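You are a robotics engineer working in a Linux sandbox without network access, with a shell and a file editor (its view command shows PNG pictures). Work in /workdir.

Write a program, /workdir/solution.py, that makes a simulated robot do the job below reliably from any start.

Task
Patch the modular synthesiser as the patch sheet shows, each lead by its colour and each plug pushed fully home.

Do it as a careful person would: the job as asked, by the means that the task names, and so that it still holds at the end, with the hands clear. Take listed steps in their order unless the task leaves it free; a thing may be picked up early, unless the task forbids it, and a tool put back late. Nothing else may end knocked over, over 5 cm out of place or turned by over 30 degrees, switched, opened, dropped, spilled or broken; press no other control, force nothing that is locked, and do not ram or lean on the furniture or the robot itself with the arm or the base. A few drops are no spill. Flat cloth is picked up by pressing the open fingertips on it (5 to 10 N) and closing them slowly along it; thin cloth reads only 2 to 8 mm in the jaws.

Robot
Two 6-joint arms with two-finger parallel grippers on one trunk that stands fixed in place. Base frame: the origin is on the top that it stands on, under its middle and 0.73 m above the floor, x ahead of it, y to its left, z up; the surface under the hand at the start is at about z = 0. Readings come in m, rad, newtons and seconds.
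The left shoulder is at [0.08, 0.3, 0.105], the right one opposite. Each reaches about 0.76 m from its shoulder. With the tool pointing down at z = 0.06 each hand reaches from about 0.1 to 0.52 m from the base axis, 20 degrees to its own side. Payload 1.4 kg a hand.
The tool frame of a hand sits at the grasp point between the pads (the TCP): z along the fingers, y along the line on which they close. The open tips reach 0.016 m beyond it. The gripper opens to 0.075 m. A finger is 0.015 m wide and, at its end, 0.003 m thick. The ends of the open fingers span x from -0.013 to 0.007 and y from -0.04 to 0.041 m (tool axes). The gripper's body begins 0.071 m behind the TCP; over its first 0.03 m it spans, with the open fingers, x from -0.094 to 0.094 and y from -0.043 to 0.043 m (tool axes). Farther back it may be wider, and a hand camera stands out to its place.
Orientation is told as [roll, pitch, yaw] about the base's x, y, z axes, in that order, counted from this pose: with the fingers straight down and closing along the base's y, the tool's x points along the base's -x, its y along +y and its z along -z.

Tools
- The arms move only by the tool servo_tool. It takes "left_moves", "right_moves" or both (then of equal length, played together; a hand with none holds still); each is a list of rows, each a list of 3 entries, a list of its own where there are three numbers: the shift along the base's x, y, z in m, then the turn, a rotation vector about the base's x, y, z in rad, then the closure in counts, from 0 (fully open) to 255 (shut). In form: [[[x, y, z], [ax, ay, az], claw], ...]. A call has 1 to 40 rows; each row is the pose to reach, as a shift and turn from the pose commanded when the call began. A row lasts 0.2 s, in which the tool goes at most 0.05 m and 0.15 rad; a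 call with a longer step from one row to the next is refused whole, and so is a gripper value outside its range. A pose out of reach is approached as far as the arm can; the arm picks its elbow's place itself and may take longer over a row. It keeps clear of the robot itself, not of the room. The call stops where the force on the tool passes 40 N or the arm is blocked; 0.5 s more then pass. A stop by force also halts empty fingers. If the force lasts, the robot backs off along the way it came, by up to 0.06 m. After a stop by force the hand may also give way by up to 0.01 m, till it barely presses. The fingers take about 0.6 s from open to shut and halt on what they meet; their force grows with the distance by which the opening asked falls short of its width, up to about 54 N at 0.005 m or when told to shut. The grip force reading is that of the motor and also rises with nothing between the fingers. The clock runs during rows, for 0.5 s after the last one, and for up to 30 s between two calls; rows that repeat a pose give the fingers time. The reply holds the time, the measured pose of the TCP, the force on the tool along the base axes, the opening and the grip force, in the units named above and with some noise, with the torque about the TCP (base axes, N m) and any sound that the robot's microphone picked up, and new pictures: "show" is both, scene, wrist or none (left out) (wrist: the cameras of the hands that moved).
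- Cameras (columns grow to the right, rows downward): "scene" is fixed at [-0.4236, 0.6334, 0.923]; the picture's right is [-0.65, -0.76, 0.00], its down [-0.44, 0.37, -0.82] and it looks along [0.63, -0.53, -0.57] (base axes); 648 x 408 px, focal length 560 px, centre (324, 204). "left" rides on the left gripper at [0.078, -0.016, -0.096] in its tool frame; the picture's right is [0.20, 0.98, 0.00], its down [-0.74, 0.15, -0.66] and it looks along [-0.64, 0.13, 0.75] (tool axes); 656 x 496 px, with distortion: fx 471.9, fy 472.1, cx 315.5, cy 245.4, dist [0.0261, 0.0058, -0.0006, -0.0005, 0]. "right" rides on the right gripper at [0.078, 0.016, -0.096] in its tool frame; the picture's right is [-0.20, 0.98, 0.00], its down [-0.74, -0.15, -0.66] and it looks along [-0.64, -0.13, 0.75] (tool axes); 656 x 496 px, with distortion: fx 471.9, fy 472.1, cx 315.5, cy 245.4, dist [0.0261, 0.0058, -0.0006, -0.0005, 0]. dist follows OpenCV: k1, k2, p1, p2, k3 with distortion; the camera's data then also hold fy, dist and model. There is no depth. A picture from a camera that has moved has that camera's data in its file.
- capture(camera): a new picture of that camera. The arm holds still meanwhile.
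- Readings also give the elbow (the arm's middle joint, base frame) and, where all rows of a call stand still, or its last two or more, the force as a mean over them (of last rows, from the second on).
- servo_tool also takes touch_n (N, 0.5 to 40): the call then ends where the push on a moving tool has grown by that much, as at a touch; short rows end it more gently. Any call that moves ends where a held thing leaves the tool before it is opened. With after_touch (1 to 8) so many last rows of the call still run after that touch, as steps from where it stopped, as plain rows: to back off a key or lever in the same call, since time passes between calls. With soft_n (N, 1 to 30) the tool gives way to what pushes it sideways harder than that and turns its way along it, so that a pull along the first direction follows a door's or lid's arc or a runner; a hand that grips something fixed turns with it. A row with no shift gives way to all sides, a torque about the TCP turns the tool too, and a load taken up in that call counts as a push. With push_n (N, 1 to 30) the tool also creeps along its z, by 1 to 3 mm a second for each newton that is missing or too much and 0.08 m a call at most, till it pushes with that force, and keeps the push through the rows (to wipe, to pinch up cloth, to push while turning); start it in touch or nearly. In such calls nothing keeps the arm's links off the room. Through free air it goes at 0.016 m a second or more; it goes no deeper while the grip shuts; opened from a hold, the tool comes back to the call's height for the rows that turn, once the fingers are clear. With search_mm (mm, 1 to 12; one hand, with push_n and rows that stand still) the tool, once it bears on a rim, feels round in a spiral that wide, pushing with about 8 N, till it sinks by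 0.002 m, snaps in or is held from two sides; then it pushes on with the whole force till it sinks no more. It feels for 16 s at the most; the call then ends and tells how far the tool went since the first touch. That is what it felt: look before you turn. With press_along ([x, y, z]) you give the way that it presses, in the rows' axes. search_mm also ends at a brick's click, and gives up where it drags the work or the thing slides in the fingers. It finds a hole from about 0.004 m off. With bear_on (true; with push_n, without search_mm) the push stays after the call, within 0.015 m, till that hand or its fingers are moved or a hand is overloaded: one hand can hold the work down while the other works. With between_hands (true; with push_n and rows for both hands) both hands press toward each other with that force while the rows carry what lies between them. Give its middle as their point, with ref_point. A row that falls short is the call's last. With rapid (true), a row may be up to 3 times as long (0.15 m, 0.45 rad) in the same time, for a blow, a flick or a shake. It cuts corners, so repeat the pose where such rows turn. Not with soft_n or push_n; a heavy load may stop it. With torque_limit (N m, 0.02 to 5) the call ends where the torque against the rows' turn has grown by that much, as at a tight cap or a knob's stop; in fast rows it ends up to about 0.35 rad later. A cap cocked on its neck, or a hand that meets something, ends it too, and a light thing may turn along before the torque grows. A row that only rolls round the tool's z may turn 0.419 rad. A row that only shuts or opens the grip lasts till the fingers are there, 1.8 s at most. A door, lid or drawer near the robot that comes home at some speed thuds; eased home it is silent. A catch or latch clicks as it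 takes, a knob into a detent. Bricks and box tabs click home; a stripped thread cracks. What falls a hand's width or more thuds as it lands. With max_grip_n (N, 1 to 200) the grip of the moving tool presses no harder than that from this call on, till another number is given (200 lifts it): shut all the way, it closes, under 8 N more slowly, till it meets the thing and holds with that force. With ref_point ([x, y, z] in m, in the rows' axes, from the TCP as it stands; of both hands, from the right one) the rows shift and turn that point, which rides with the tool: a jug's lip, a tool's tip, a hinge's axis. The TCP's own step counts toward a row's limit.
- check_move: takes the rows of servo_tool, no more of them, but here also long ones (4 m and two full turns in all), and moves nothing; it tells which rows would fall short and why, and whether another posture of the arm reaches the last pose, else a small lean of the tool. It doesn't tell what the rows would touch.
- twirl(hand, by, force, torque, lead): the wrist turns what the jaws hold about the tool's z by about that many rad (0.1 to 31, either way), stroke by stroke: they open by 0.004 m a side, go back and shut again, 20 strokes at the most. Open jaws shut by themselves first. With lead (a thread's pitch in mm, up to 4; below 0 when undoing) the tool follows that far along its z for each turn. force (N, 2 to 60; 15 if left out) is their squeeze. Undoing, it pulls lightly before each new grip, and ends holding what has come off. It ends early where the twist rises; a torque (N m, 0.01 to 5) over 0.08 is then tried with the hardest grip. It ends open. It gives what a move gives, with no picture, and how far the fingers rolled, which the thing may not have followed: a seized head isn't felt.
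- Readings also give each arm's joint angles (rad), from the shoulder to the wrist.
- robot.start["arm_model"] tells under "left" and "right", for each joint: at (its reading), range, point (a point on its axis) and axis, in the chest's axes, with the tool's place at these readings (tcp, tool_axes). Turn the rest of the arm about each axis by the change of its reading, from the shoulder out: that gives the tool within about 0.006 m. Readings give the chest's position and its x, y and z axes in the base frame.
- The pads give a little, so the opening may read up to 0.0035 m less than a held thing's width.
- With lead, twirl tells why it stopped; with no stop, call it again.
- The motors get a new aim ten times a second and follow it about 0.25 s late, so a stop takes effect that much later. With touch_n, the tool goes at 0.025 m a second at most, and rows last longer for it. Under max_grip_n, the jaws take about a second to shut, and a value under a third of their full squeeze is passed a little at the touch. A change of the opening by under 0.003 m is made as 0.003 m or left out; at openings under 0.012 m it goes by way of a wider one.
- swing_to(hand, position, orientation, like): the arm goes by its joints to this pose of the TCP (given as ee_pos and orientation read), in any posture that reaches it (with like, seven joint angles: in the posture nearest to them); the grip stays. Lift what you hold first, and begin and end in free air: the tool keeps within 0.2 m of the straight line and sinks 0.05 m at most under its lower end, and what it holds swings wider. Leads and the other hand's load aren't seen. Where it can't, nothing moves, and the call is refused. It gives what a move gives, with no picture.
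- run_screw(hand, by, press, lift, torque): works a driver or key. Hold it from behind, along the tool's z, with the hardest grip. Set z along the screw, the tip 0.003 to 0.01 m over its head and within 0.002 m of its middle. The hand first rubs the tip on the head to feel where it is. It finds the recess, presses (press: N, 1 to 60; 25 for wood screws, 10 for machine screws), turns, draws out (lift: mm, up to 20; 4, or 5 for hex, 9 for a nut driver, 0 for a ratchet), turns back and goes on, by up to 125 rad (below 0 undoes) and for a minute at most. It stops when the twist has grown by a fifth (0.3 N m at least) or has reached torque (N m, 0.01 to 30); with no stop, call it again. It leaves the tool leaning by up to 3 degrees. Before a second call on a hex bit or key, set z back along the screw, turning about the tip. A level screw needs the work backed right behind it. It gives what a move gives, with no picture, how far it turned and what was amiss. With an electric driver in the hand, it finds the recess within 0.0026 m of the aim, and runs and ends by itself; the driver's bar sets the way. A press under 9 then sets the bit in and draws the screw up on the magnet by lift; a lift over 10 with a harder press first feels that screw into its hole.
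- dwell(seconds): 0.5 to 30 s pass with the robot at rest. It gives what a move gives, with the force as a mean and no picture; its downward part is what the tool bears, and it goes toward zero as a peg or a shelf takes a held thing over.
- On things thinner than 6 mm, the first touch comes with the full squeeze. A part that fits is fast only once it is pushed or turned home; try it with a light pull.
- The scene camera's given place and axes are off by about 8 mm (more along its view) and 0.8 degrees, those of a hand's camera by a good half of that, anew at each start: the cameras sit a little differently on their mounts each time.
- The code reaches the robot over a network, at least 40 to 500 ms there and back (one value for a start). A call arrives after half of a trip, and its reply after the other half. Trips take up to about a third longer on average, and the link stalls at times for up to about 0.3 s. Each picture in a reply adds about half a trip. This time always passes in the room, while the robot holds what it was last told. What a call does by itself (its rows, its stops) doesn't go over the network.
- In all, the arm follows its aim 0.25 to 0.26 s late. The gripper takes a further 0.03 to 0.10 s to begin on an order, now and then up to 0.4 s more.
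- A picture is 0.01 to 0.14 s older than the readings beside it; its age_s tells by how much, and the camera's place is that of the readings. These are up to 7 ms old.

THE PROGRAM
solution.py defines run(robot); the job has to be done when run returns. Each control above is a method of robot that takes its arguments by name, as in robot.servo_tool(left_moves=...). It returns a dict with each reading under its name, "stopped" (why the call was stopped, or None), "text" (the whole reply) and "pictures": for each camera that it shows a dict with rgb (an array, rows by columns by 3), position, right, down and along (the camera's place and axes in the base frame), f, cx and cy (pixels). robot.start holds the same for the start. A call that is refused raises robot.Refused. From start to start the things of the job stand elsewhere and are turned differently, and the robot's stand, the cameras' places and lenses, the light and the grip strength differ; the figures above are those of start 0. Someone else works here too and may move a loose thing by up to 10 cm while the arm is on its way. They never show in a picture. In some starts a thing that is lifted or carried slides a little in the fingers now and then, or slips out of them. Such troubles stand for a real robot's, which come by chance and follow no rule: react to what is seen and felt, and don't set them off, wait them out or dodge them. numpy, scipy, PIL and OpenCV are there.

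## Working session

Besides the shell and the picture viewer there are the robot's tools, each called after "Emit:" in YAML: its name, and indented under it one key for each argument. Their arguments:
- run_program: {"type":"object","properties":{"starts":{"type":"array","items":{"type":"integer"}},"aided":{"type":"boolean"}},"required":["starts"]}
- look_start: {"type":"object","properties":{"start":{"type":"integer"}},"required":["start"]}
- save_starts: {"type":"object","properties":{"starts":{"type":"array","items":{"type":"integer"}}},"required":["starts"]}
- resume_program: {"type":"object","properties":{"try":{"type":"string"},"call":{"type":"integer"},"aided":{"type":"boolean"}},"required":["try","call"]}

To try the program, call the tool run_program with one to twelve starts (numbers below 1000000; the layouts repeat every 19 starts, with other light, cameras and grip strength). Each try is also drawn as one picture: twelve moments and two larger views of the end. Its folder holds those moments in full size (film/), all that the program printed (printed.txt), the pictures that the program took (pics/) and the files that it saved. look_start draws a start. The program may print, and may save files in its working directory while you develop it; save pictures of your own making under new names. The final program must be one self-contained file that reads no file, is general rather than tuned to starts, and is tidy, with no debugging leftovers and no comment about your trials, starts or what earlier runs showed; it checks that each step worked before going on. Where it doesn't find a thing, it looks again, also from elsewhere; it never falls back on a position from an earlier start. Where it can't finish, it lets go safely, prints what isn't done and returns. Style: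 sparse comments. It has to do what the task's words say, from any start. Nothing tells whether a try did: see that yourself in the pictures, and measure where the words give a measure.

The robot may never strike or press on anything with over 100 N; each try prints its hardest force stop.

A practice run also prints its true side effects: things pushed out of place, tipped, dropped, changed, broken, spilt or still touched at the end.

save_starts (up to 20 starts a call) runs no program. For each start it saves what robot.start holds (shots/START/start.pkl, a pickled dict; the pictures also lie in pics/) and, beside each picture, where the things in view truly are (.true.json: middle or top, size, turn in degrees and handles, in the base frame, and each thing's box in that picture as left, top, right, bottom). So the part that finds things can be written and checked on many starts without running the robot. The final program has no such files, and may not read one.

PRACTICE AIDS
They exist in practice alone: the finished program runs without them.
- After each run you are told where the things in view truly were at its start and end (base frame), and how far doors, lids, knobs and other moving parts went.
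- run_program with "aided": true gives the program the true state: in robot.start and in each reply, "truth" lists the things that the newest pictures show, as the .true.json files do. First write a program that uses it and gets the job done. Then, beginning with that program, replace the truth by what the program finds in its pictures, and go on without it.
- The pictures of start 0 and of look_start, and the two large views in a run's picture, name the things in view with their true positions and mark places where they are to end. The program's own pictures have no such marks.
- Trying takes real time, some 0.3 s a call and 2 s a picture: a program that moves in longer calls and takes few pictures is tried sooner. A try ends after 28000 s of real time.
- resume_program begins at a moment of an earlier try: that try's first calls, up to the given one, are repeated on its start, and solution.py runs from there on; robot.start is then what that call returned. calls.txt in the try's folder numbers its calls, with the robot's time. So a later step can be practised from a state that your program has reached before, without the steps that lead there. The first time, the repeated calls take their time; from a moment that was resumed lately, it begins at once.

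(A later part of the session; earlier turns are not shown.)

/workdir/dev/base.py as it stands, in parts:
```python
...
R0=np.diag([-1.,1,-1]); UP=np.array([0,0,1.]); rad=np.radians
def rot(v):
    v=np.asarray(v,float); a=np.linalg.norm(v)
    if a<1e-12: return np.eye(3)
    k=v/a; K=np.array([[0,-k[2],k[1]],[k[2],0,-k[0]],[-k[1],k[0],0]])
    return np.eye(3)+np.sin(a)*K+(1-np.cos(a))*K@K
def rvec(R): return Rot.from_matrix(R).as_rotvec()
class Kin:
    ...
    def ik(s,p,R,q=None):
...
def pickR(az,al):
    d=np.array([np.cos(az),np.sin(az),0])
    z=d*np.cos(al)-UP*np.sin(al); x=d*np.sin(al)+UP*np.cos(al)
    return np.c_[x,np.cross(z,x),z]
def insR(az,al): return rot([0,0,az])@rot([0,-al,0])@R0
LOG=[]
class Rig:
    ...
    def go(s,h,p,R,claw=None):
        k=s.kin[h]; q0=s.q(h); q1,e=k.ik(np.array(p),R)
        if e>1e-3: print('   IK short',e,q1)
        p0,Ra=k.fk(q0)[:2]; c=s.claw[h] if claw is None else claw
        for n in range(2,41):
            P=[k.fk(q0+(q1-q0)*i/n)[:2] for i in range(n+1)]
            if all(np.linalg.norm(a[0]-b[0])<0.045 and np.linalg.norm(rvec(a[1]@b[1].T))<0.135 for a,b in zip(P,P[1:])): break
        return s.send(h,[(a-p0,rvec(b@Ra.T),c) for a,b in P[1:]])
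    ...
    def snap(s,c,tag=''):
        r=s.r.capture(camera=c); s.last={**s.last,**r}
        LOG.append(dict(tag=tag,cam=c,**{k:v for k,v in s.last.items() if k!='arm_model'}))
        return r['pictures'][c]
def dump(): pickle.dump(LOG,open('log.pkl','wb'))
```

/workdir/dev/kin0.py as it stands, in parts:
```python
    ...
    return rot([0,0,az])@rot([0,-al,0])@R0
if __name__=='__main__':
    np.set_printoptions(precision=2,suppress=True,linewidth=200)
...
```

```bash
cd /workdir; ls runs/003_start9 runs/003_start9/pics | head -80; cut -c1-200 runs/003_start9/printed.txt | head -70; head -8 runs/003_start9/calls.txt | cut -c1-200
cat > dev/mont.py <<'EOF'
import sys,glob,cv2,numpy as np,os
def mont(ims,out,cols=3,w=520,labels=None):
    h=int(w*ims[0].shape[0]/ims[0].shape[1]); rows=-(-len(ims)//cols)
    W=np.zeros((rows*h,cols*w,3),np.uint8)
    for j,im in enumerate(ims):
        t=cv2.resize(im,(w,h),interpolation=cv2.INTER_AREA if w<im.shape[1] else cv2.INTER_CUBIC)
        if labels: cv2.putText(t,str(labels[j]),(4,16),0,0.5,(0,0,0),3); cv2.putText(t,str(labels[j]),(4,16),0,0.5,(0,255,255),1)
        W[j//cols*h:(j//cols+1)*h,j%cols*w:(j%cols+1)*w]=t
    cv2.imwrite(out,W)
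if __name__=='__main__':
    run=sorted(glob.glob(f'/workdir/runs/{int(sys.argv[1]):03d}_*'))[0]
    fs=sorted(glob.glob(run+'/pics/*.png')+glob.glob(run+'/pics/*.jpg'))
    if len(sys.argv)>2: 
        sel=np.r_[eval('np.r_['+sys.argv[2]+']')]; fs=[fs[i] for i in sel if i<len(fs)]
    cols=int(sys.argv[3]) if len(sys.argv)>3 else 3
    mont([cv2.imread(f) for f in fs],'/workdir/pics/z.png',cols,min(656,1600//cols),[os.path.basename(f) for f in fs])
EOF
python3 dev/mont.py 3 0:40 4
```

```text
runs/003_start9:
calls.txt
film
film.png
log.pkl
pics
printed.txt
solution.py

runs/003_start9/pics:
000_left.json
000_left.png
000_right.json
000_right.png
000_scene.json
000_scene.png
003_left.json
003_left.png
007_left.json
007_left.png
010_left.json
010_left.png
014_left.json
014_left.png
017_left.json
017_left.png
022_right.json
022_right.png
026_right.json
026_right.png
029_right.json
029_right.png
033_right.json
033_right.png
036_right.json
036_right.png
042_right.json
042_right.png
043_left.json
043_left.png
044_scene.json
044_scene.png
046_right.json
046_right.png
047_left.json
047_left.png
048_scene.json
048_scene.png
050_left.json
050_left.png
[{'name': 'red patch lead', 'centre': [0.552, 0.393, 0.003], 'corners': [[0.566, 0.309, 0.006], [0.569, 0.453, 0.002], [0.537, 0.46, 0.002], [0.526, 0.324, 0.006]], 'top_z': 0.006}, {'name': 'red patc
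(array([ 2.4, -3.2,  2. ]), array([-0.3, -0. , -0. ]))
(array([-2.4,  1.5, -2. ]), array([ 0.2,  0.6, -0. ]))
(array([-2.7,  4.2,  0. ]), array([ 0.4, -0.3, -0.1]))
(array([ 1.1, -0.8, -0.4]), array([ 0.1, -0.3,  0.1]))
(array([ 0.7, -1.9,  4.2]), array([-0.5, -0.9, -0.3]))
(array([ 0.7, -0.6,  2.2]), array([-0.2, -0.3, -0. ]))
(array([ 1.9, -0.8, -6.3]), array([0.9, 0.9, 0.5]))
(array([ 0.4,  0.2, -1. ]), array([0.2, 0.1, 0.4]))
   IK short 0.09058603256212919 [ 0.6753  0.2645  1.2281  1.5359  1.5747 -0.0224]
(array([ 55.2, -43.7,  -8.9]), array([-10.6, -12.4,  -0.3]))
(array([ 55.2, -43.9,  -8.9]), array([-10.5, -12.5,  -0.3]))
t: 13.6
left_ee_pos: [0.3052, 0.1063, 0.1911]
left_orientation: [-0.002, -0.11, -0.703]
left_contact_force: [0.2, -0.3, -0.9]
left_wrist_torque: [-0.03, -0.05, 0.06]
left_opening: 0.0749
left_gripper_force: 0.0
left_joint angles: [0.67, 0.264, 0.0, 1.246, 1.522, 1.566, -0.031]
left_elbow: [0.1302, 0.2449, 0.3599]
right_ee_pos: [0.3984, -0.2958, 0.1199]
right_orientation: [0.007, 0.024, -0.004]
right_contact_force: [-0.6, 0.5, -0.3]
right_wrist_torque: [0.01, -0.03, -0.02]
right_opening: 0.0749
right_gripper_force: 0.1
right_joint angles: [0.009, 0.459, 0.0, 1.285, 1.424, 1.564, 0.01]
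right_elbow: [0.197, -0.2991, 0.3419]
left joints allow a turn about the tool's z of: [2.094, -2.094]
chest position: [-0.0, 0.0001, 0.105]
chest axes: [[1.0, 0.0, 0.0], [0.0, 1.0, 0.0], [0.0, 0.0, 1.0]]
head pan, tilt: [0.073, 0.986]
taken
[{'name': 'red patch lead', 'centre': [0.552, 0.393, 0.003], 'corners': [[0.566, 0.309, 0.006], [0.569, 0.453, 0.002], [0.537, 0.46, 0.002], [0.526, 0.324, 0.006]], 'top_z': 0.006}, {'name': 'red patc
   IK short 0.028635668420096606 [ 0.0003 -0.103   1.6179  1.5359  1.5707  0.0004]
(array([3. , 2.6, 0.6]), array([ 0.4,  0. , -0.1]))
(array([ 0.1, -1. ,  0.4]), array([ 0.1,  0.3, -0.2]))
(array([-5.3, -5.1,  1.1]), array([-0.4, -0.1,  0.2]))
(array([ 2.1,  2. , -0.1]), array([-0.1, -0.3, -0.1]))
(array([2.1, 1.1, 3.4]), array([ 0.2, -1. ,  0.4]))
(array([ 0. , -0.4,  0.3]), array([-0. , -0.1, -0.4]))
(array([ 0.5,  0.7, -5.2]), array([-0.8,  1. , -0.6]))
(array([ 0.6, -1.1, -1.1]), array([-0.3,  0.4,  0. ]))
   IK short 0.0905810429604201 [ 0.6749  0.264   1.2285  1.5359  1.5749 -0.0227]
(array([56.9, 46.6, -8.4]), array([ 11.1, -13. ,  -0.5]))
(array([56.8, 46.4, -7.8]), array([ 11.3, -13. ,  -0.4]))
t: 31.0
left_ee_pos: [0.2703, 0.3011, 0.1995]
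left_orientation: [0.0, -0.101, -0.017]
left_contact_force: [2.0, 0.7, 1.4]
left_wrist_torque: [0.01, 0.01, 0.01]
left_opening: 0.0749
left_gripper_force: 0.1
left_joint angles: [-0.002, -0.117, 0.0, 1.623, 1.534, 1.569, -0.019]
left_elbow: [0.0491, 0.3001, 0.367]
right_ee_pos: [0.3069, -0.1034, 0.1916]
right_orientation: [0.004, -0.123, 0.69]
right_contact_force: [1.9, 1.9, -0.4]
right_wrist_torque: [0.13, -0.1, -0.05]
right_opening: 0.0749
right_gripper_force: 0.0
right_joint angles: [0.672, 0.265, 0.0, 1.243, 1.511, 1.566, -0.017]
right_elbow: [0.1299, -0.245, 0.36]
right joints allow a turn about the tool's z of: [2.094, -2.094]
chest position: [-0.0, 0.0001, 0.105]
chest axes: [[1.0, 0.0, 0.0], [0.0, 1.0, 0.0], [0.0, 0.0, 1.0]]
head pan, tilt: [0.073, 0.986]
taken
[{'name': 'red patch lead', 'centre': [0.552, 0.393, 0.003], 'corners': [[0.566, 0.309, 0.006], [0.569, 0.453, 0.002], [0.537, 0.46, 0.002], [0.526, 0.324, 0.006]], 'top_z': 0.006}, {'name': 'red patc
1 1.9 s servo_tool
2 2.9 s servo_tool
3 3.2 s capture
4 4.7 s servo_tool
5 5.7 s servo_tool
6 6.0 s capture
7 7.7 s servo_tool
8 8.7 s servo_tool
```

View /workdir/pics/z.png

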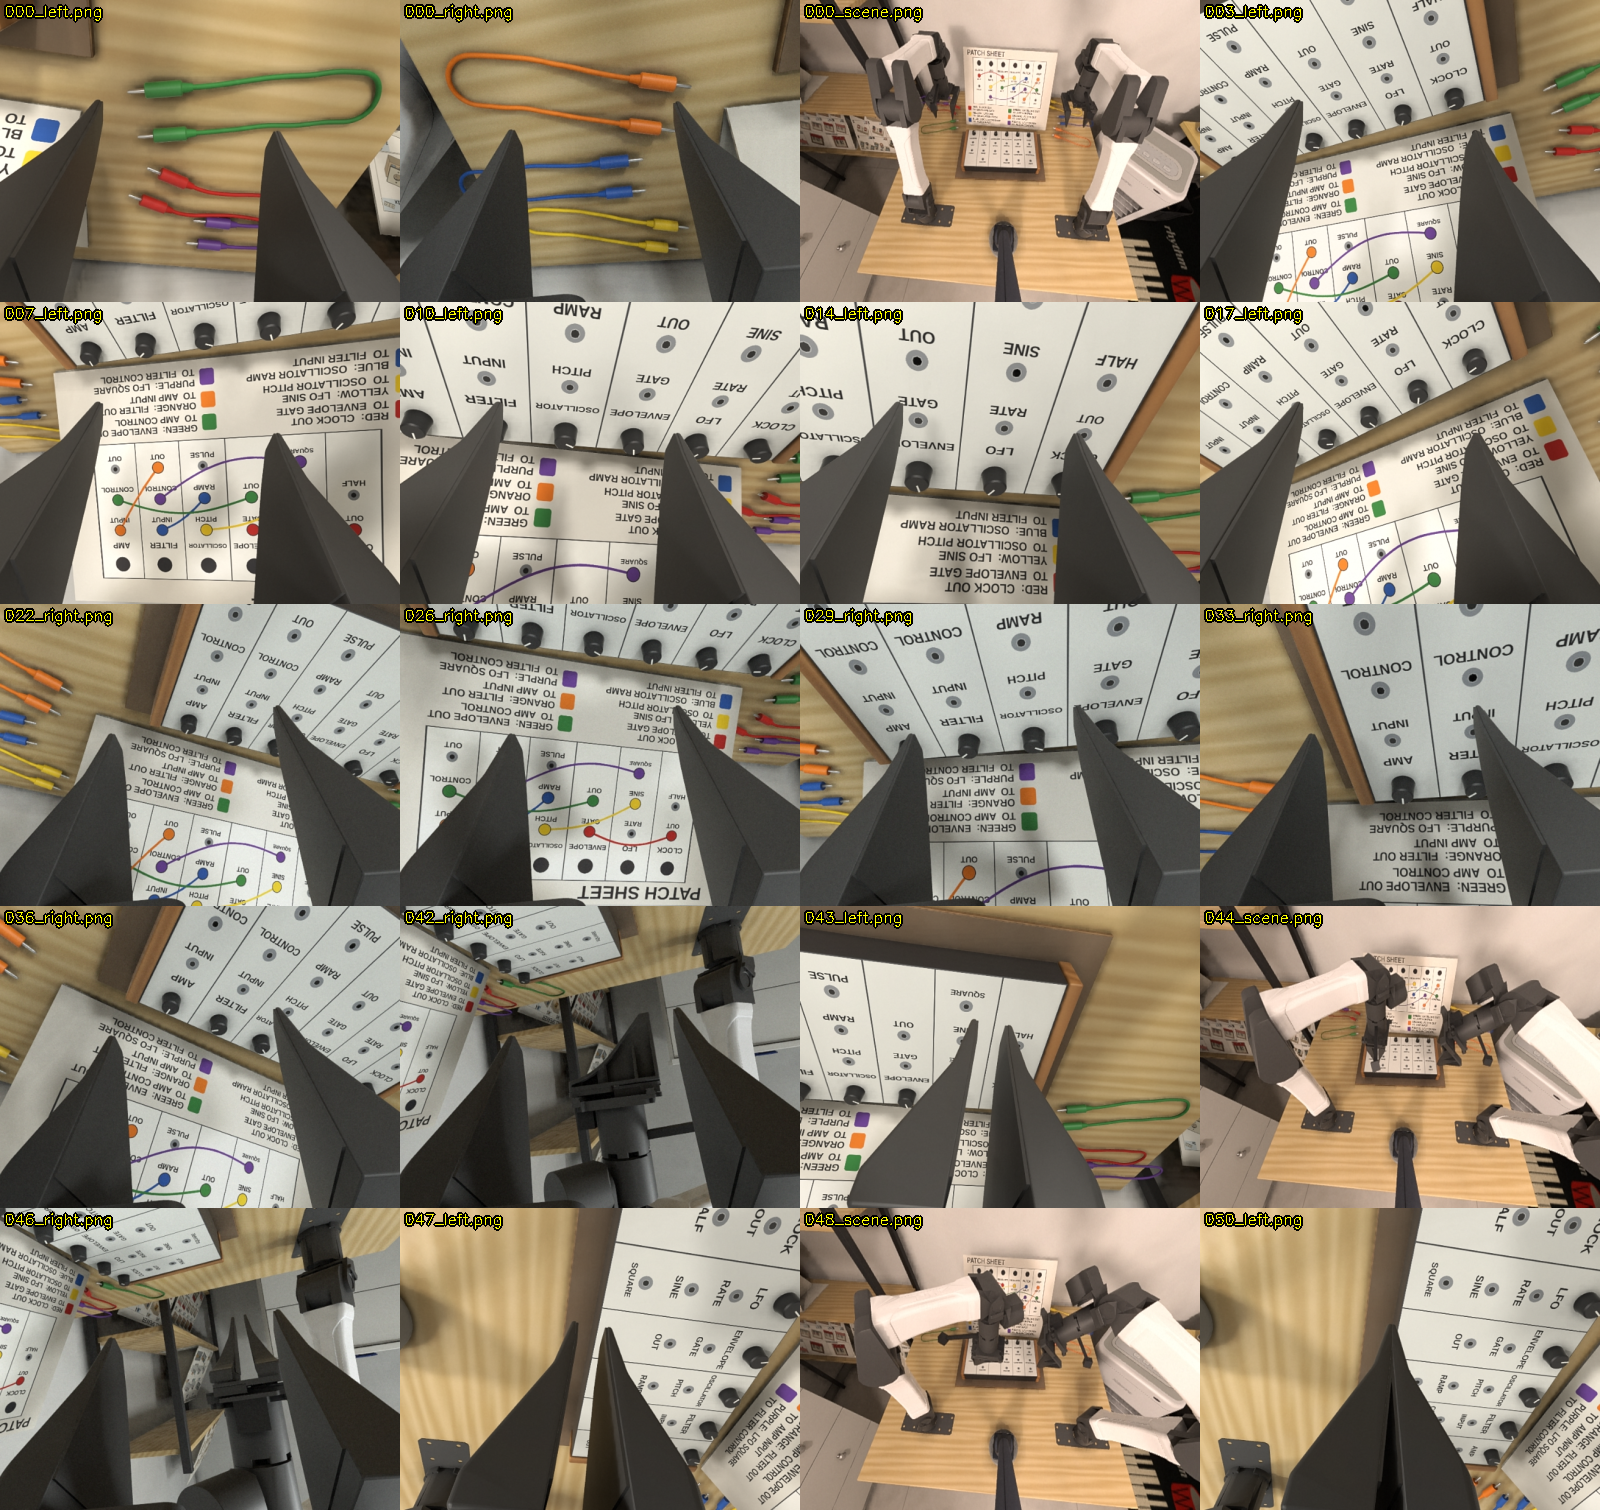

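```bash
cd /workdir; python3 -c "
import cv2,numpy as np
d='runs/003_start9/pics/'
a=cv2.imread(d+'042_right.png')[150:450,230:530][::-1,::-1];b=cv2.imread(d+'046_right.png')[150:450,230:530][::-1,::-1]
c=cv2.imread(d+'014_left.png')[30:230,150:350];e=cv2.imread(d+'000_left.png')[100:300,180:380]
f=lambda x:cv2.resize(x,(700,700),interpolation=cv2.INTER_CUBIC)
g=lambda x:(255*(x/255.)**0.6).astype(np.uint8)
cv2.imwrite('pics/z.png',np.vstack([np.hstack([g(f(a)),g(f(b))]),np.hstack([f(c),f(e)])]))"
```

```text
(no output)
```

View /workdir/pics/z.png

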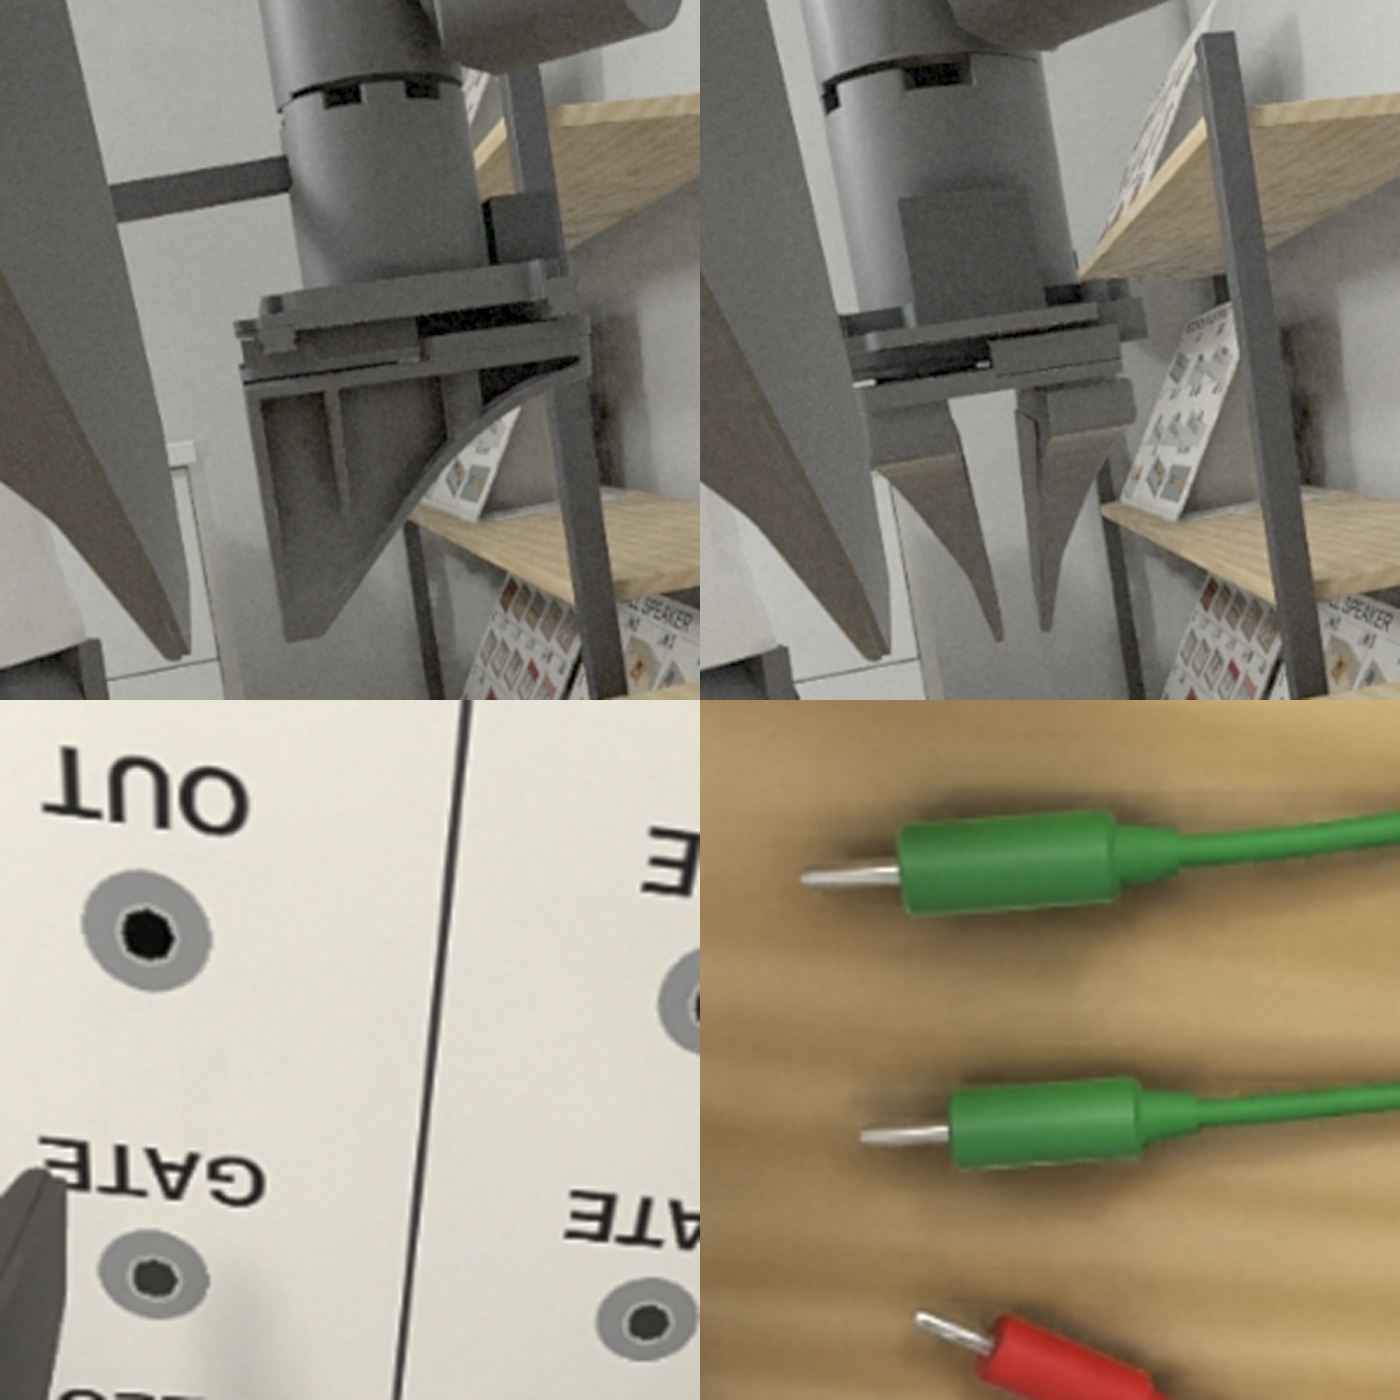

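```bash
cd /workdir; cat > dev/vis0.py <<'EOF'
class View:
    def __init__(s,pic):
        s.rgb=np.ascontiguousarray(pic['rgb']); s.p=np.array(pic['position'],float)
        s.R=Rot.from_matrix(np.c_[pic['right'],pic['down'],pic['along']]).as_matrix()
        s.K=np.array([[pic['f'],0,pic['cx']],[0,pic.get('fy',pic['f']),pic['cy']],[0,0,1.]])
        s.dist=np.array(pic.get('dist',np.zeros(5)),float)
    def rays(s,uv):
        n=cv2.undistortPoints(np.asarray(uv,float).reshape(-1,1,2),s.K,s.dist).reshape(-1,2)
        return np.c_[n,np.ones(len(n))]
    def pix(s,P):
        P=np.asarray(P,float); x=P[...,0]/P[...,2]; y=P[...,1]/P[...,2]; r=x*x+y*y
        k1,k2,p1,p2,k3=s.dist; g=1+r*(k1+r*(k2+r*k3))
        return np.stack([(x*g+2*p1*x*y+p2*(r+2*x*x))*s.K[0,0]+s.K[0,2],(y*g+p1*(r+2*y*y)+2*p2*x*y)*s.K[1,1]+s.K[1,2]],-1)
def find_rings(rgb):
    g=cv2.GaussianBlur(rgb.astype(np.float32).mean(2),(0,0),0.7)
    bg=cv2.morphologyEx(cv2.GaussianBlur(g,(0,0),1.2),cv2.MORPH_CLOSE,np.ones((71,71),np.uint8))
    n=g/np.maximum(bg,1)
    cs,_=cv2.findContours((n<0.8).astype(np.uint8),cv2.RETR_LIST,cv2.CHAIN_APPROX_NONE)
    out=[];th=np.linspace(0,2*np.pi,32,endpoint=False);rr=np.linspace(0,1.4,29)
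    for c in cs:
        if not 16<len(c)<260: continue
        (u,v),(a,b),ang=cv2.fitEllipse(c)
        if min(a,b)<3.5 or min(a,b)/max(a,b)<0.25 or abs(cv2.contourArea(c)/(np.pi*a*b/4)-1)>0.12: continue
        t=rad(ang);E=np.array([[np.cos(t),-np.sin(t)],[np.sin(t),np.cos(t)]])@np.diag([a/2+.4,b/2+.4])
        d=(E@np.array([np.cos(th),np.sin(th)])).T
        xy=(np.array([u,v])+d[:,None]*rr[None,:,None]).astype(np.float32)
        pr=cv2.remap(n,xy[...,0],xy[...,1],cv2.INTER_LINEAR)
        core,ring,outer=pr[:,:4].mean(),np.median(pr[:,14:17]),np.median(pr[:,25:])
        if not(core<ring-0.08 and ring<outer-0.15 and outer>0.82 and pr[:,15].std()<0.08): continue
        edge=rr[16]+0.05*(np.clip((outer-pr[:,16:26])/(outer-ring),0,1).sum(1)-0.5)
        (u,v),(a,b),ang=cv2.fitEllipse((np.array([u,v])+d*edge[:,None]).astype(np.float32))
        out.append((u,v,max(a,b),min(a,b)))
    return np.array(out).reshape(-1,4)
EOF
cat > dev/t1.py <<'EOF'
exec(open('dev/base.py').read());exec(open('dev/vis0.py').read())
import sys;sys.path.insert(0,'dev');from mont import mont
from scipy.optimize import least_squares
L=pickle.load(open('runs/003_start9/log.pkl','rb'))
ims=[];obs=[]
Rs=rot([0,0,rad(2)]);ps=np.array([0.312,0.029,0.05])
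for l in L:
    if l['cam']=='scene':continue
    v=View(l['pictures'][l['cam']]);r=find_rings(v.rgb);im=v.rgb[...,::-1].copy()
    for u in r: cv2.circle(im,(int(u[0]),int(u[1])),int(u[2]/2+3),(0,0,255),2)
    ims.append(im)
    if len(r)<4: continue
    d=v.rays(r[:,:2])@v.R.T;P=v.p+d*((0.05-v.p[2])/d[:,2])[:,None];Q=(P-ps)@Rs
    print(l['cam'],np.round(Q[:,:2]*1000).astype(int).tolist())
mont(ims,'pics/z.png',4,400)
EOF
python3 dev/t1.py
```

```text
left [[416, -371], [38, -180], [35, -118], [-7, -119], [28, 0], [-10, -59], [25, 57], [-12, 0], [21, 113], [-50, -59], [-15, 57], [-18, 112]]
left [[11, 117], [15, 65], [19, 12], [23, -43], [27, -101], [-24, 64], [-21, 11], [-17, -44], [-14, -102]]
left [[22, 65], [26, 8], [29, -51], [-21, 119], [-18, 64], [-15, 7]]
left [[378, -368], [30, -178], [27, -116], [-14, -117], [22, 1], [-16, -57], [20, 58], [-18, 1], [-56, -57], [17, 113], [-20, 58]]
right [[53, 126], [47, 64], [6, 64], [37, -55], [1, 4], [32, -111], [-3, -54], [-7, -110], [-39, 5], [-42, -53], [-46, -108]]
right [[1285, 345], [759, 357], [325, -198], [46, 180], [40, 116]]
right [[16, -115], [22, -65], [28, -12], [35, 44], [-21, -113], [-16, -63], [-11, -10], [-6, 46]]
right [[25, -121], [37, -10], [-13, -119], [-9, -65], [-4, -9], [-51, -117]]
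right [[48, 187], [43, 123], [39, 61], [2, 123], [-2, 62], [30, -56], [-5, 3], [26, -111], [-9, -55], [-45, 4], [-12, -110], [-48, -54]]
right [[-266, -1224], [-231, -1255], [1218, 1123], [243, 650], [344, 343], [9, 238], [50, 164], [5, 164], [-39, 164], [45, 93], [2, 93], [41, 25]]
left [[29, 3], [33, -54], [-11, 2], [-7, -55], [-55, 57], [-48, -56]]
right [[1222, 1127], [55, 238], [9, 238], [50, 164], [6, 164], [-39, 164], [45, 93], [2, 93], [41, 25]]
left [[26, -118], [23, -57], [-17, -58], [19, 2], [-20, 1], [16, 59], [-23, 58], [-62, 57], [12, 114], [-26, 114]]
left [[26, -117], [22, -56], [-18, -58], [19, 2], [-21, 1], [16, 59], [-23, 58], [-62, 57], [12, 114], [-26, 114]]
```

```bash
cd /workdir; cat > dev/t2.py <<'EOF'
exec(open('dev/base.py').read());exec(open('dev/vis0.py').read())
import sys;sys.path.insert(0,'dev');from mont import mont
from scipy.optimize import least_squares
L=pickle.load(open('runs/003_start9/log.pkl','rb'))
obs=[]
Rs=rot([0,0,rad(2)]);ps=np.array([0.312,0.029,0.05])
for l in L:
    if l['cam']=='scene':continue
    v=View(l['pictures'][l['cam']]);r=find_rings(v.rgb)
    if len(r)<4 or v.R[2,2]>-0.3: continue
    d=v.rays(r[:,:2])@v.R.T;P=v.p+d*((0.05-v.p[2])/d[:,2])[:,None];Q=(P-ps)@Rs
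    ok=abs(Q[:,0])<0.1;Q=Q[ok];r=r[ok]
    if len(r)<5: continue
    sg=1 if l['cam']=='left' else -1
    col=np.round(Q[:,1]/0.057)+0.5*sg
    row=np.round((Q[:,0]+sg*0.07*Q[:,1]-(0.024 if sg>0 else 0.036))/0.04)
    obs.append((l,v,r,row,col))
def solve(px,py=0.052,show=False):
    tot=[]
    for l,v,r,row,col in obs:
        X=np.c_[row*px+0.018,col*py,0*row]
        _,rv,tv=cv2.solvePnP(X,r[:,:2].copy(),v.K,v.dist,flags=cv2.SOLVEPNP_SQPNP)
        rv,tv=cv2.solvePnPRefineLM(X,r[:,:2].copy(),v.K,v.dist,rv,tv)
        R=rot(rv.ravel());C=X@R.T+tv.ravel();e=v.pix(C)-r[:,:2];tot+=list(e.ravel())
        v.Rp,v.tp=R,tv.ravel()
        if show:
            Rc=Rs@R.T;pc=ps-Rc@tv.ravel();h=l['cam'];tcp=np.array(l[h+'_ee_pos']);Rt=Rot.from_euler('xyz',l[h+'_orientation']).as_matrix()@R0
            tt=pc+Rc@v.R.T@(tcp-v.p)
            print(h,np.array(l[h+'_joint angles']).round(2),'rms %.2f'%e.std(),'dcam',((pc-v.p)*1000).round(1),'dtcp',((tt-tcp)*1000).round(1),'drot',np.degrees(rvec(Rc@v.R.T)).round(1),'ring %.1f'%np.median(r[:,2]*C[:,2]/472*1000), Rt.T@(v.p-tcp))
    return np.std(tot)
for px in np.arange(0.032,0.039,0.0005): print(round(px,4),round(solve(px),3),end='; ')
print();solve(0.035,show=True)
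ims=[]
for l,v,r,row,col in [obs[i] for i in (0,4,-3,-1)]:
    yy,xx=np.meshgrid(np.arange(200,-200,-.5)/1000,np.arange(120,-120,-.5)/1000)
    uv=v.pix(np.stack([xx,yy,0*xx],-1)@v.Rp.T+v.tp).astype(np.float32)
    im=cv2.remap(v.rgb[...,::-1].copy(),uv[...,0],uv[...,1],cv2.INTER_CUBIC)
    cv2.rectangle(im,(400-338,240-168),(400+338,240+168),(0,0,255),1);ims.append(im)
mont(ims,'pics/z.png',2,800)
EOF
python3 dev/t2.py
```

```text
0.032 2.83; 0.0325 2.522; 0.033 2.22; 0.0335 1.924; 0.034 1.633; 0.0345 1.348; 0.035 1.069; 0.0355 0.797; 0.036 0.533; 0.0365 0.288; 0.037 0.15; 0.0375 0.308; 0.038 0.54; 0.0385 0.778; 
left [0.7  0.06 0.   1.45 1.47 1.6  0.17] rms 1.17 dcam [ 23.1  14.6 -10.6] dtcp [ 16.4  13.4 -16.9] drot [ 1.4  3.7 -2.2] ring 11.8 [ 0.0793 -0.0172 -0.0974]
left [0.87 0.45 0.   1.23 1.35 1.7  0.86] rms 1.03 dcam [16.2 10.  -8.3] dtcp [ 11.4  13.2 -13. ] drot [ 3.7  3.6 -1.3] ring 12.2 [ 0.0794 -0.0168 -0.0968]
left [0.66 0.34 0.   1.49 1.32 1.57 0.66] rms 0.69 dcam [20.1 14.5 -5.4] dtcp [ 10.1  14.5 -12.8] drot [ 1.6  6.  -2.2] ring 12.0 [ 0.0795 -0.017  -0.0973]
left [ 0.67  0.26  0.    1.25  1.52  1.57 -0.03] rms 1.63 dcam [ 20.6  12.4 -13.2] dtcp [ 14.2  12.2 -18.5] drot [ 1.4  3.2 -1.7] ring 12.3 [ 0.0788 -0.0176 -0.0973]
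right [0.7  0.07 0.   1.44 1.47 1.6  0.17] rms 0.71 dcam [ 20.  -13.3  -5.4] dtcp [ 11.8 -11.5 -12.9] drot [-2.2  4.1  3.4] ring 12.3 [ 0.0791  0.0157 -0.0955]
right [0.87 0.45 0.   1.24 1.35 1.7  0.87] rms 0.95 dcam [ 9.5 -4.6 -2. ] dtcp [ 4.5 -8.5 -6.7] drot [-5.4  3.9  2.4] ring 11.9 [ 0.0784  0.0148 -0.0959]
right [0.66 0.34 0.   1.49 1.32 1.57 0.65] rms 1.52 dcam [10.5 -8.  -0.9] dtcp [ 3.3 -8.6 -6.2] drot [-3.   4.7  3.5] ring 12.0 [ 0.0782  0.0149 -0.0955]
right [ 0.67  0.26  0.    1.24  1.51  1.56 -0.02] rms 1.20 dcam [ 19.5 -10.3  -8.6] dtcp [ 10.8  -9.6 -15.4] drot [-2.1  3.9  3.1] ring 12.4 [ 0.079   0.0155 -0.0961]
left [0.83 0.01 0.   1.62 1.5  1.57 0.84] rms 0.34 dcam [ 23.7  24.  -10.5] dtcp [ 19.1  21.5 -14.5] drot [ 0.8  3.2 -2.9] ring 11.8 [ 0.0799 -0.0175 -0.097 ]
left [ 1.04  0.04  0.    1.61  1.49  1.57 -0.51] rms 0.85 dcam [28.1 12.7 -7.1] dtcp [ 19.2  14.7 -10. ] drot [ 1.6  3.3 -2.4] ring 11.6 [ 0.0773 -0.0177 -0.0975]
left [ 1.04  0.04  0.    1.61  1.49  1.58 -0.51] rms 0.85 dcam [28.1 12.6 -7.3] dtcp [ 19.3  14.5 -10.1] drot [ 1.5  3.3 -2.4] ring 11.6 [ 0.0774 -0.0177 -0.0975]
```

View /workdir/pics/z.png

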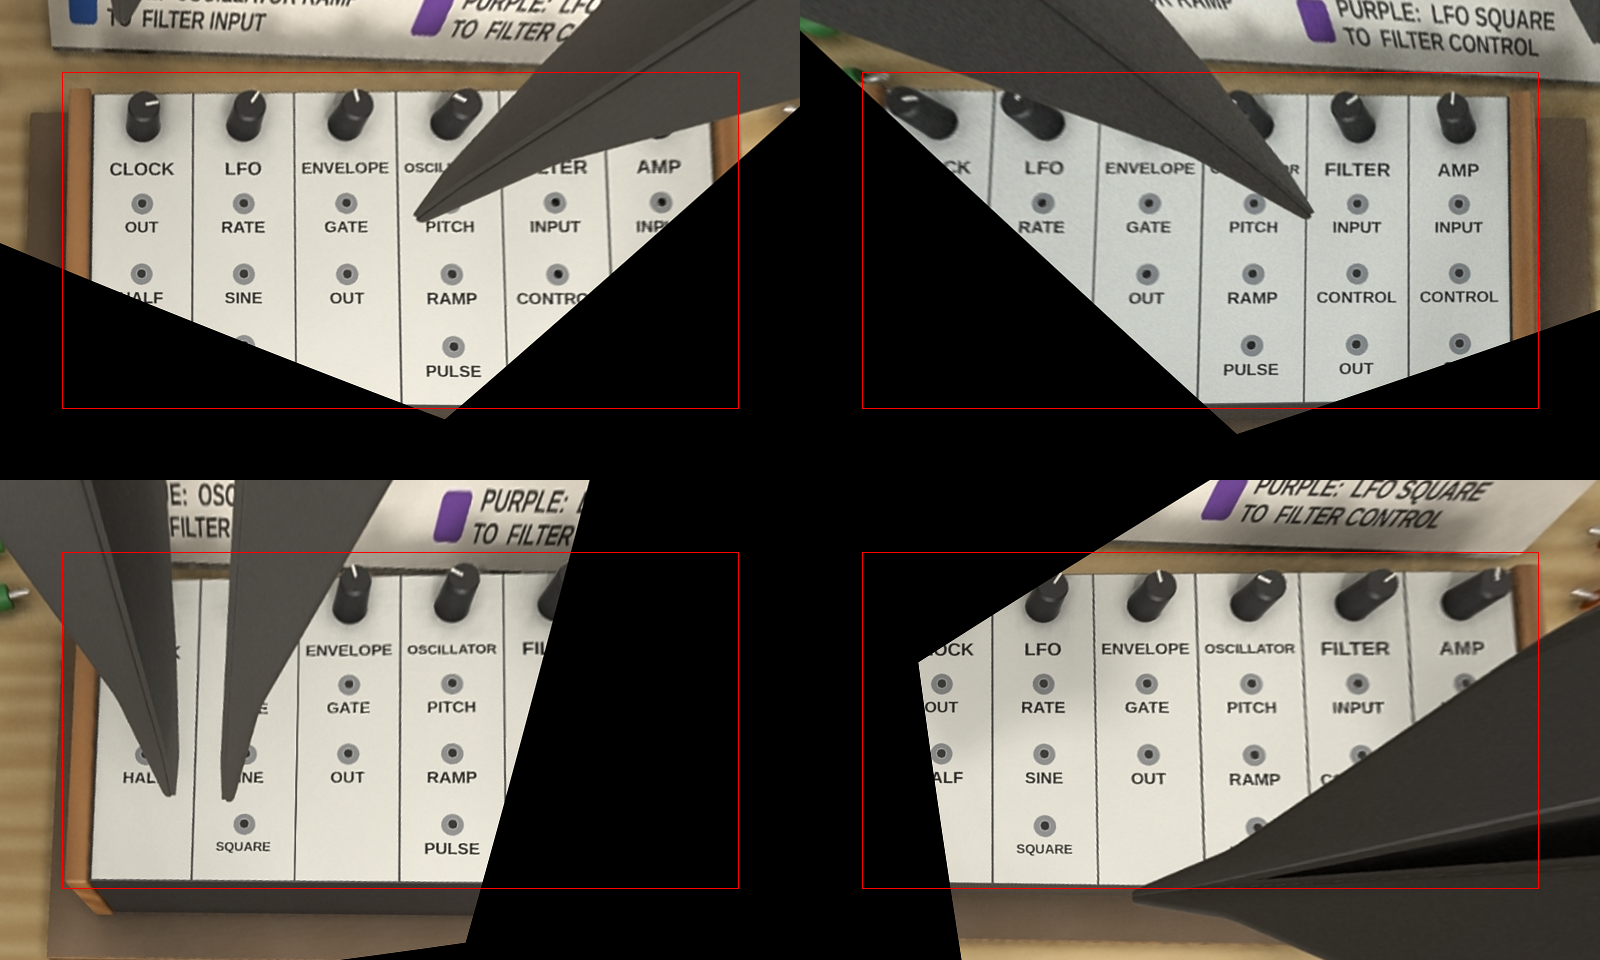

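```bash
cd /workdir; cat > dev/e2.py <<'EOF'
def run(robot):
    g=Rig(robot); T={}
    def note():
        for t in g.last.get('truth') or []: T[(t['name'],tuple(np.round(t['centre'][:2],2)))]=t
    note()
    rng=np.random.default_rng(1)
    try:
        for h,sg in(('left',1),('right',-1)):
            g.snap(h,'open')
            g.go(h,(0.27,0.28*sg,0.17),insR(rad(-80*sg),0),claw=255); g.snap(h,'side'); note()
        for c in ('scene',): g.snap(c); note()
        g.go('left',(0.2,0.1,0.17),insR(rad(-30),rad(5)));g.snap('left','p');note()
        sy=[t for t in T.values() if t['name']=='modular synthesiser'][0]; c=np.array(sy['centre'])
        for h,sg in(('left',1),('right',-1)):
            k=g.kin[h]; n=0
            while n<11:
                az=rad(rng.uniform(-110,30))*sg; R=rot([0,0,az])@rot([rad(rng.uniform(-20,20)),0,0])@insR(0,rad(rng.uniform(-5,30)))
                z=rng.uniform(0.095,0.2); aim=np.array([c[0]-0.018,c[1]+rng.uniform(-.1,.1),0.05])
                d=R@np.array([-0.5,0.1*sg,0.86]); cam=R@np.array([0.078,-0.016*sg,-0.096])
                p=aim+d*((z+cam[2]-0.05)/d[2])-cam
                q,e=k.ik(p,R)
                if e>1e-4 or np.min(np.minimum(q-k.rng[:,0],k.rng[:,1]-q))<0.03 or np.hypot(p[0]+cam[0],p[1]+cam[1])<0.1 or p[0]+cam[0]<0.04 or p[0]<0.12 or p[1]*sg<-0.1: continue
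                n+=1; g.go(h,p,R); g.snap(h,'p'); note()
            g.go(h,(c[0]-0.03,c[1]+0.05*sg,0.21),insR(rad(-10*sg),rad(35)),claw=0); g.snap(h,'sheet'); note()
            g.go(h,(0.24,0.3*sg,0.15),insR(0,0))
            g.go(h,(c[0]+0.08,c[1]+0.33*sg,0.16),insR(0,0)); g.snap(h,'leads'); note()
            g.go(h,(c[0]+0.18,c[1]+0.33*sg,0.14),insR(0,rad(12))); g.snap(h,'leads'); note()
            P=sorted([t['centre'] for t in T.values() if 'plug' in t['name'] and t['centre'][1]*sg>0])
            for p in P[::2]+P[-1:]:
                p=np.array(p)+[0,0.02*sg,0.07]
                for lean in range(5 if p[0]<c[0]+0.2 else 25,80,5):
                    R=rot([0,-rad(lean),0])@pickR(rad(-90*sg),rad(80))
                    q,e=k.ik(p,R)
                    if e<1e-4 and q[3]<1.5: break
                if abs(p[1]-c[1])<0.34 and p[0]>c[0]+0.17: p[1]=c[1]+0.34*sg
                g.go(h,p,R,claw=140); g.snap(h,'plug')
            g.go(h,(c[0]+0.08,c[1]+0.35*sg,0.16),insR(0,0),claw=255)
            g.go(h,(0.24,0.35*sg,0.15),insR(0,0))
        LOG.append(dict(tag='meta',cam=None,model=robot.start['arm_model'],things=list(T.values())))
    finally: dump()
EOF
cat dev/base.py dev/e2.py > solution.py
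```

```text
(no output)
```

Emit:
run_program:
  starts: [9,10,5,0]
  aided: true

```text
start 9: the program ran to its end; ended at 109 s after 87 calls; force stops 0; side effects: none; picture: runs/004_start9/film.png
truly, at the start (base frame, m): red patch lead middle [0.552, 0.393, 0.003]; red patch plug middle [0.518, 0.302, 0.006], turned 159.0 degrees; red patch plug middle [0.557, 0.287, 0.006], turned 159.0 degrees; yellow patch lead middle [0.597, -0.347, 0.003]; yellow patch plug middle [0.603, -0.245, 0.006], turned 165.0 degrees; yellow patch plug middle [0.644, -0.256, 0.006], turned 165.0 degrees; blue patch lead middle [0.524, -0.392, 0.003]; blue patch plug middle [0.502, -0.292, 0.006], turned -179.0 degrees; blue patch plug middle [0.544, -0.292, 0.006], turned -179.0 degrees; green patch lead middle [0.424, 0.384, 0.003]; green patch plug middle [0.429, 0.282, 0.006], turned -166.0 degrees; green patch plug middle [0.469, 0.292, 0.006], turned -166.0 degrees; orange patch lead middle [0.418, -0.353, 0.003]; orange patch plug middle [0.426, -0.251, 0.006], turned 164.0 degrees; orange patch plug middle [0.466, -0.262, 0.006], turned 164.0 degrees; purple patch lead middle [0.6, 0.46, 0.003]
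truly, at the end (base frame, m): red patch lead middle [0.552, 0.393, 0.003]; red patch plug middle [0.518, 0.302, 0.006], turned 159.0 degrees; red patch plug middle [0.557, 0.287, 0.006], turned 159.0 degrees; yellow patch lead middle [0.597, -0.347, 0.003]; yellow patch plug middle [0.603, -0.245, 0.006], turned 165.0 degrees; yellow patch plug middle [0.644, -0.256, 0.006], turned 165.0 degrees; blue patch lead middle [0.524, -0.392, 0.003]; blue patch plug middle [0.502, -0.292, 0.006], turned -179.0 degrees; blue patch plug middle [0.544, -0.292, 0.006], turned -179.0 degrees; green patch lead middle [0.424, 0.384, 0.003]; green patch plug middle [0.429, 0.282, 0.006], turned -166.0 degrees; green patch plug middle [0.469, 0.292, 0.006], turned -166.0 degrees; orange patch lead middle [0.418, -0.353, 0.003]; orange patch plug middle [0.426, -0.251, 0.006], turned 164.0 degrees; orange patch plug middle [0.466, -0.262, 0.006], turned 164.0 degrees; purple patch lead middle [0.6, 0.46, 0.003]
truly, parts that move: cooler swing button slides from 0 (shut) to 1 (open) mm: -0 at the start, -0 to -0 on the way, -0 at the end
   IK short 0.007994447647314457 [-0.1554  0.4509  1.1293  1.5359  1.5707 -0.1553]
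   IK short 0.010673344935034667 [-0.2069  0.4682  1.1035  1.5359  1.5707 -0.2068]
   IK short 0.004900816165531529 [-0.0029  0.4293  1.1606  1.5359  1.5708 -0.0028]
   IK short 0.005291272442775299 [-0.0561  0.4321  1.1567  1.5359  1.5708 -0.0559]

start 10: the program crashed; ended at 13 s after 9 calls; force stops 0; side effects: none; picture: runs/004_start10/film.png
truly, at the start (base frame, m): red patch lead middle [0.605, 0.411, 0.003]; red patch plug middle [0.577, 0.313, 0.006], turned 176.0 degrees; red patch plug middle [0.619, 0.31, 0.006], turned 176.0 degrees; yellow patch lead middle [0.696, -0.336, 0.003]; yellow patch plug middle [0.668, -0.237, 0.006], turned -176.0 degrees; yellow patch plug middle [0.71, -0.234, 0.006], turned -176.0 degrees; blue patch lead middle [0.549, -0.343, 0.003]; blue patch plug middle [0.569, -0.242, 0.006], turned 157.0 degrees; blue patch plug middle [0.608, -0.259, 0.006], turned 157.0 degrees; green patch lead middle [0.5, 0.404, 0.003]; green patch plug middle [0.477, 0.304, 0.006], turned 179.0 degrees; green patch plug middle [0.519, 0.303, 0.006], turned 179.0 degrees; orange patch lead middle [0.504, -0.37, 0.004]; orange patch plug middle [0.49, -0.266, 0.006], turned 179.0 degrees; orange patch plug middle [0.533, -0.274, 0.006], turned 175.0 degrees; purple patch lead middle [0.671, 0.432, 0.003]
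truly, at the end (base frame, m): red patch lead middle [0.605, 0.411, 0.003]; red patch plug middle [0.577, 0.313, 0.006], turned 176.0 degrees; red patch plug middle [0.619, 0.31, 0.006], turned 176.0 degrees; yellow patch lead middle [0.696, -0.336, 0.003]; yellow patch plug middle [0.668, -0.237, 0.006], turned -176.0 degrees; blue patch lead middle [0.549, -0.343, 0.003]; blue patch plug middle [0.569, -0.242, 0.006], turned 157.0 degrees; blue patch plug middle [0.608, -0.259, 0.006], turned 157.0 degrees; green patch lead middle [0.5, 0.404, 0.003]; green patch plug middle [0.477, 0.304, 0.006], turned 179.0 degrees; green patch plug middle [0.519, 0.303, 0.006], turned 179.0 degrees; orange patch lead middle [0.504, -0.37, 0.004]; orange patch plug middle [0.49, -0.266, 0.006], turned 179.0 degrees; orange patch plug middle [0.533, -0.274, 0.006], turned 175.0 degrees; purple patch lead middle [0.671, 0.432, 0.003]; purple patch plug middle [0.656, 0.331, 0.006], turned -177.0 degrees
Traceback (most recent call last):
  File "solution.py", line 89, in run
    sy=[t for t in T.values() if t['name']=='modular synthesiser'][0]; c=np.array(sy['centre'])
       ~~~~~~~~~~~~~~~~~~~~~~~~~~~~~~~~~~~~~~~~~~~~~~~~~~~~~~~~~~~^^^
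IndexError: list index out of range

start 5: the program crashed; ended at 8 s after 9 calls; force stops 0; side effects: none; picture: runs/004_start5/film.png
truly, at the start (base frame, m): red patch lead middle [0.392, 0.388, 0.005]; red patch plug middle [0.421, 0.291, 0.006], turned -153.0 degrees; red patch plug middle [0.451, 0.303, 0.006], turned -156.0 degrees; yellow patch lead middle [0.55, -0.411, 0.003]; yellow patch plug middle [0.501, -0.321, 0.006], turned -164.0 degrees; yellow patch plug middle [0.541, -0.309, 0.006], turned -164.0 degrees; blue patch lead middle [0.431, -0.412, 0.003]; blue patch plug middle [0.406, -0.313, 0.006], turned -178.0 degrees; blue patch plug middle [0.448, -0.311, 0.006], turned -178.0 degrees; green patch lead middle [0.376, 0.329, 0.006]; green patch plug middle [0.33, 0.236, 0.006], turned 164.0 degrees; green patch plug middle [0.374, 0.227, 0.006], turned 169.0 degrees; orange patch lead middle [0.353, -0.389, 0.003]; orange patch plug middle [0.332, -0.289, 0.006], turned 180.0 degrees; orange patch plug middle [0.374, -0.289, 0.006], turned -180.0 degrees; purple patch lead middle [0.508, 0.389, 0.003]
truly, at the end (base frame, m): red patch lead middle [0.392, 0.388, 0.005]; red patch plug middle [0.421, 0.291, 0.006], turned -153.0 degrees; red patch plug middle [0.451, 0.303, 0.006], turned -156.0 degrees; yellow patch lead middle [0.55, -0.411, 0.003]; yellow patch plug middle [0.501, -0.321, 0.006], turned -164.0 degrees; yellow patch plug middle [0.541, -0.309, 0.006], turned -164.0 degrees; blue patch lead middle [0.431, -0.412, 0.003]; blue patch plug middle [0.406, -0.313, 0.006], turned -178.0 degrees; blue patch plug middle [0.448, -0.311, 0.006], turned -178.0 degrees; green patch lead middle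 [0.376, 0.329, 0.006]; green patch plug middle [0.33, 0.236, 0.006], turned 164.0 degrees; green patch plug middle [0.374, 0.227, 0.006], turned 169.0 degrees; orange patch lead middle [0.353, -0.389, 0.003]; orange patch plug middle [0.332, -0.289, 0.006], turned 180.0 degrees; orange patch plug middle [0.374, -0.289, 0.006], turned -180.0 degrees; purple patch plug middle [0.494, 0.288, 0.006], turned -176.0 degrees
Traceback (most recent call last):
  File "solution.py", line 89, in run
    sy=[t for t in T.values() if t['name']=='modular synthesiser'][0]; c=np.array(sy['centre'])
       ~~~~~~~~~~~~~~~~~~~~~~~~~~~~~~~~~~~~~~~~~~~~~~~~~~~~~~~~~~~^^^
IndexError: list index out of range

start 0: the program crashed; ended at 10 s after 9 calls; force stops 0; side effects: none; picture: runs/004_start0/film.png
truly, at the start (base frame, m): red patch lead middle [0.497, 0.305, 0.003]; red patch plug middle [0.519, 0.205, 0.006], turned -158.0 degrees; red patch plug middle [0.551, 0.219, 0.006], turned -158.0 degrees; yellow patch lead middle [0.601, -0.458, 0.004]; yellow patch plug middle [0.603, -0.36, 0.006], turned 163.0 degrees; yellow patch plug middle [0.644, -0.361, 0.006], turned 167.0 degrees; blue patch lead middle [0.55, -0.437, 0.004]; blue patch plug middle [0.518, -0.339, 0.006], turned -174.0 degrees; blue patch plug middle [0.56, -0.336, 0.006], turned -173.0 degrees; green patch lead middle [0.446, 0.31, 0.004]; green patch plug middle [0.427, 0.21, 0.006], turned 178.0 degrees; green patch plug middle [0.45, 0.211, 0.006], turned 173.0 degrees; orange patch lead middle [0.48, -0.47, 0.003]; orange patch plug middle [0.428, -0.382, 0.006], turned -161.0 degrees; orange patch plug middle [0.468, -0.368, 0.006], turned -161.0 degrees; purple patch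 lead middle [0.634, 0.3, 0.003]
truly, at the end (base frame, m): red patch lead middle [0.497, 0.305, 0.003]; red patch plug middle [0.519, 0.205, 0.006], turned -158.0 degrees; red patch plug middle [0.551, 0.219, 0.006], turned -158.0 degrees; yellow patch lead middle [0.601, -0.458, 0.004]; yellow patch plug middle [0.603, -0.36, 0.006], turned 163.0 degrees; blue patch lead middle [0.55, -0.437, 0.004]; blue patch plug middle [0.518, -0.339, 0.006], turned -174.0 degrees; blue patch plug middle [0.56, -0.336, 0.006], turned -173.0 degrees; green patch lead middle [0.446, 0.31, 0.004]; green patch plug middle [0.427, 0.21, 0.006], turned 178.0 degrees; green patch plug middle [0.45, 0.211, 0.006], turned 173.0 degrees; orange patch lead middle [0.48, -0.47, 0.003]; orange patch plug middle [0.428, -0.382, 0.006], turned -161.0 degrees; orange patch plug middle [0.468, -0.368, 0.006], turned -161.0 degrees; purple patch lead middle [0.634, 0.3, 0.003]; purple patch plug middle [0.594, 0.206, 0.006], turned 169.0 degrees
Traceback (most recent call last):
  File "solution.py", line 89, in run
    sy=[t for t in T.values() if t['name']=='modular synthesiser'][0]; c=np.array(sy['centre'])
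       ~~~~~~~~~~~~~~~~~~~~~~~~~~~~~~~~~~~~~~~~~~~~~~~~~~~~~~~~~~~^^^
IndexError: list index out of range
```

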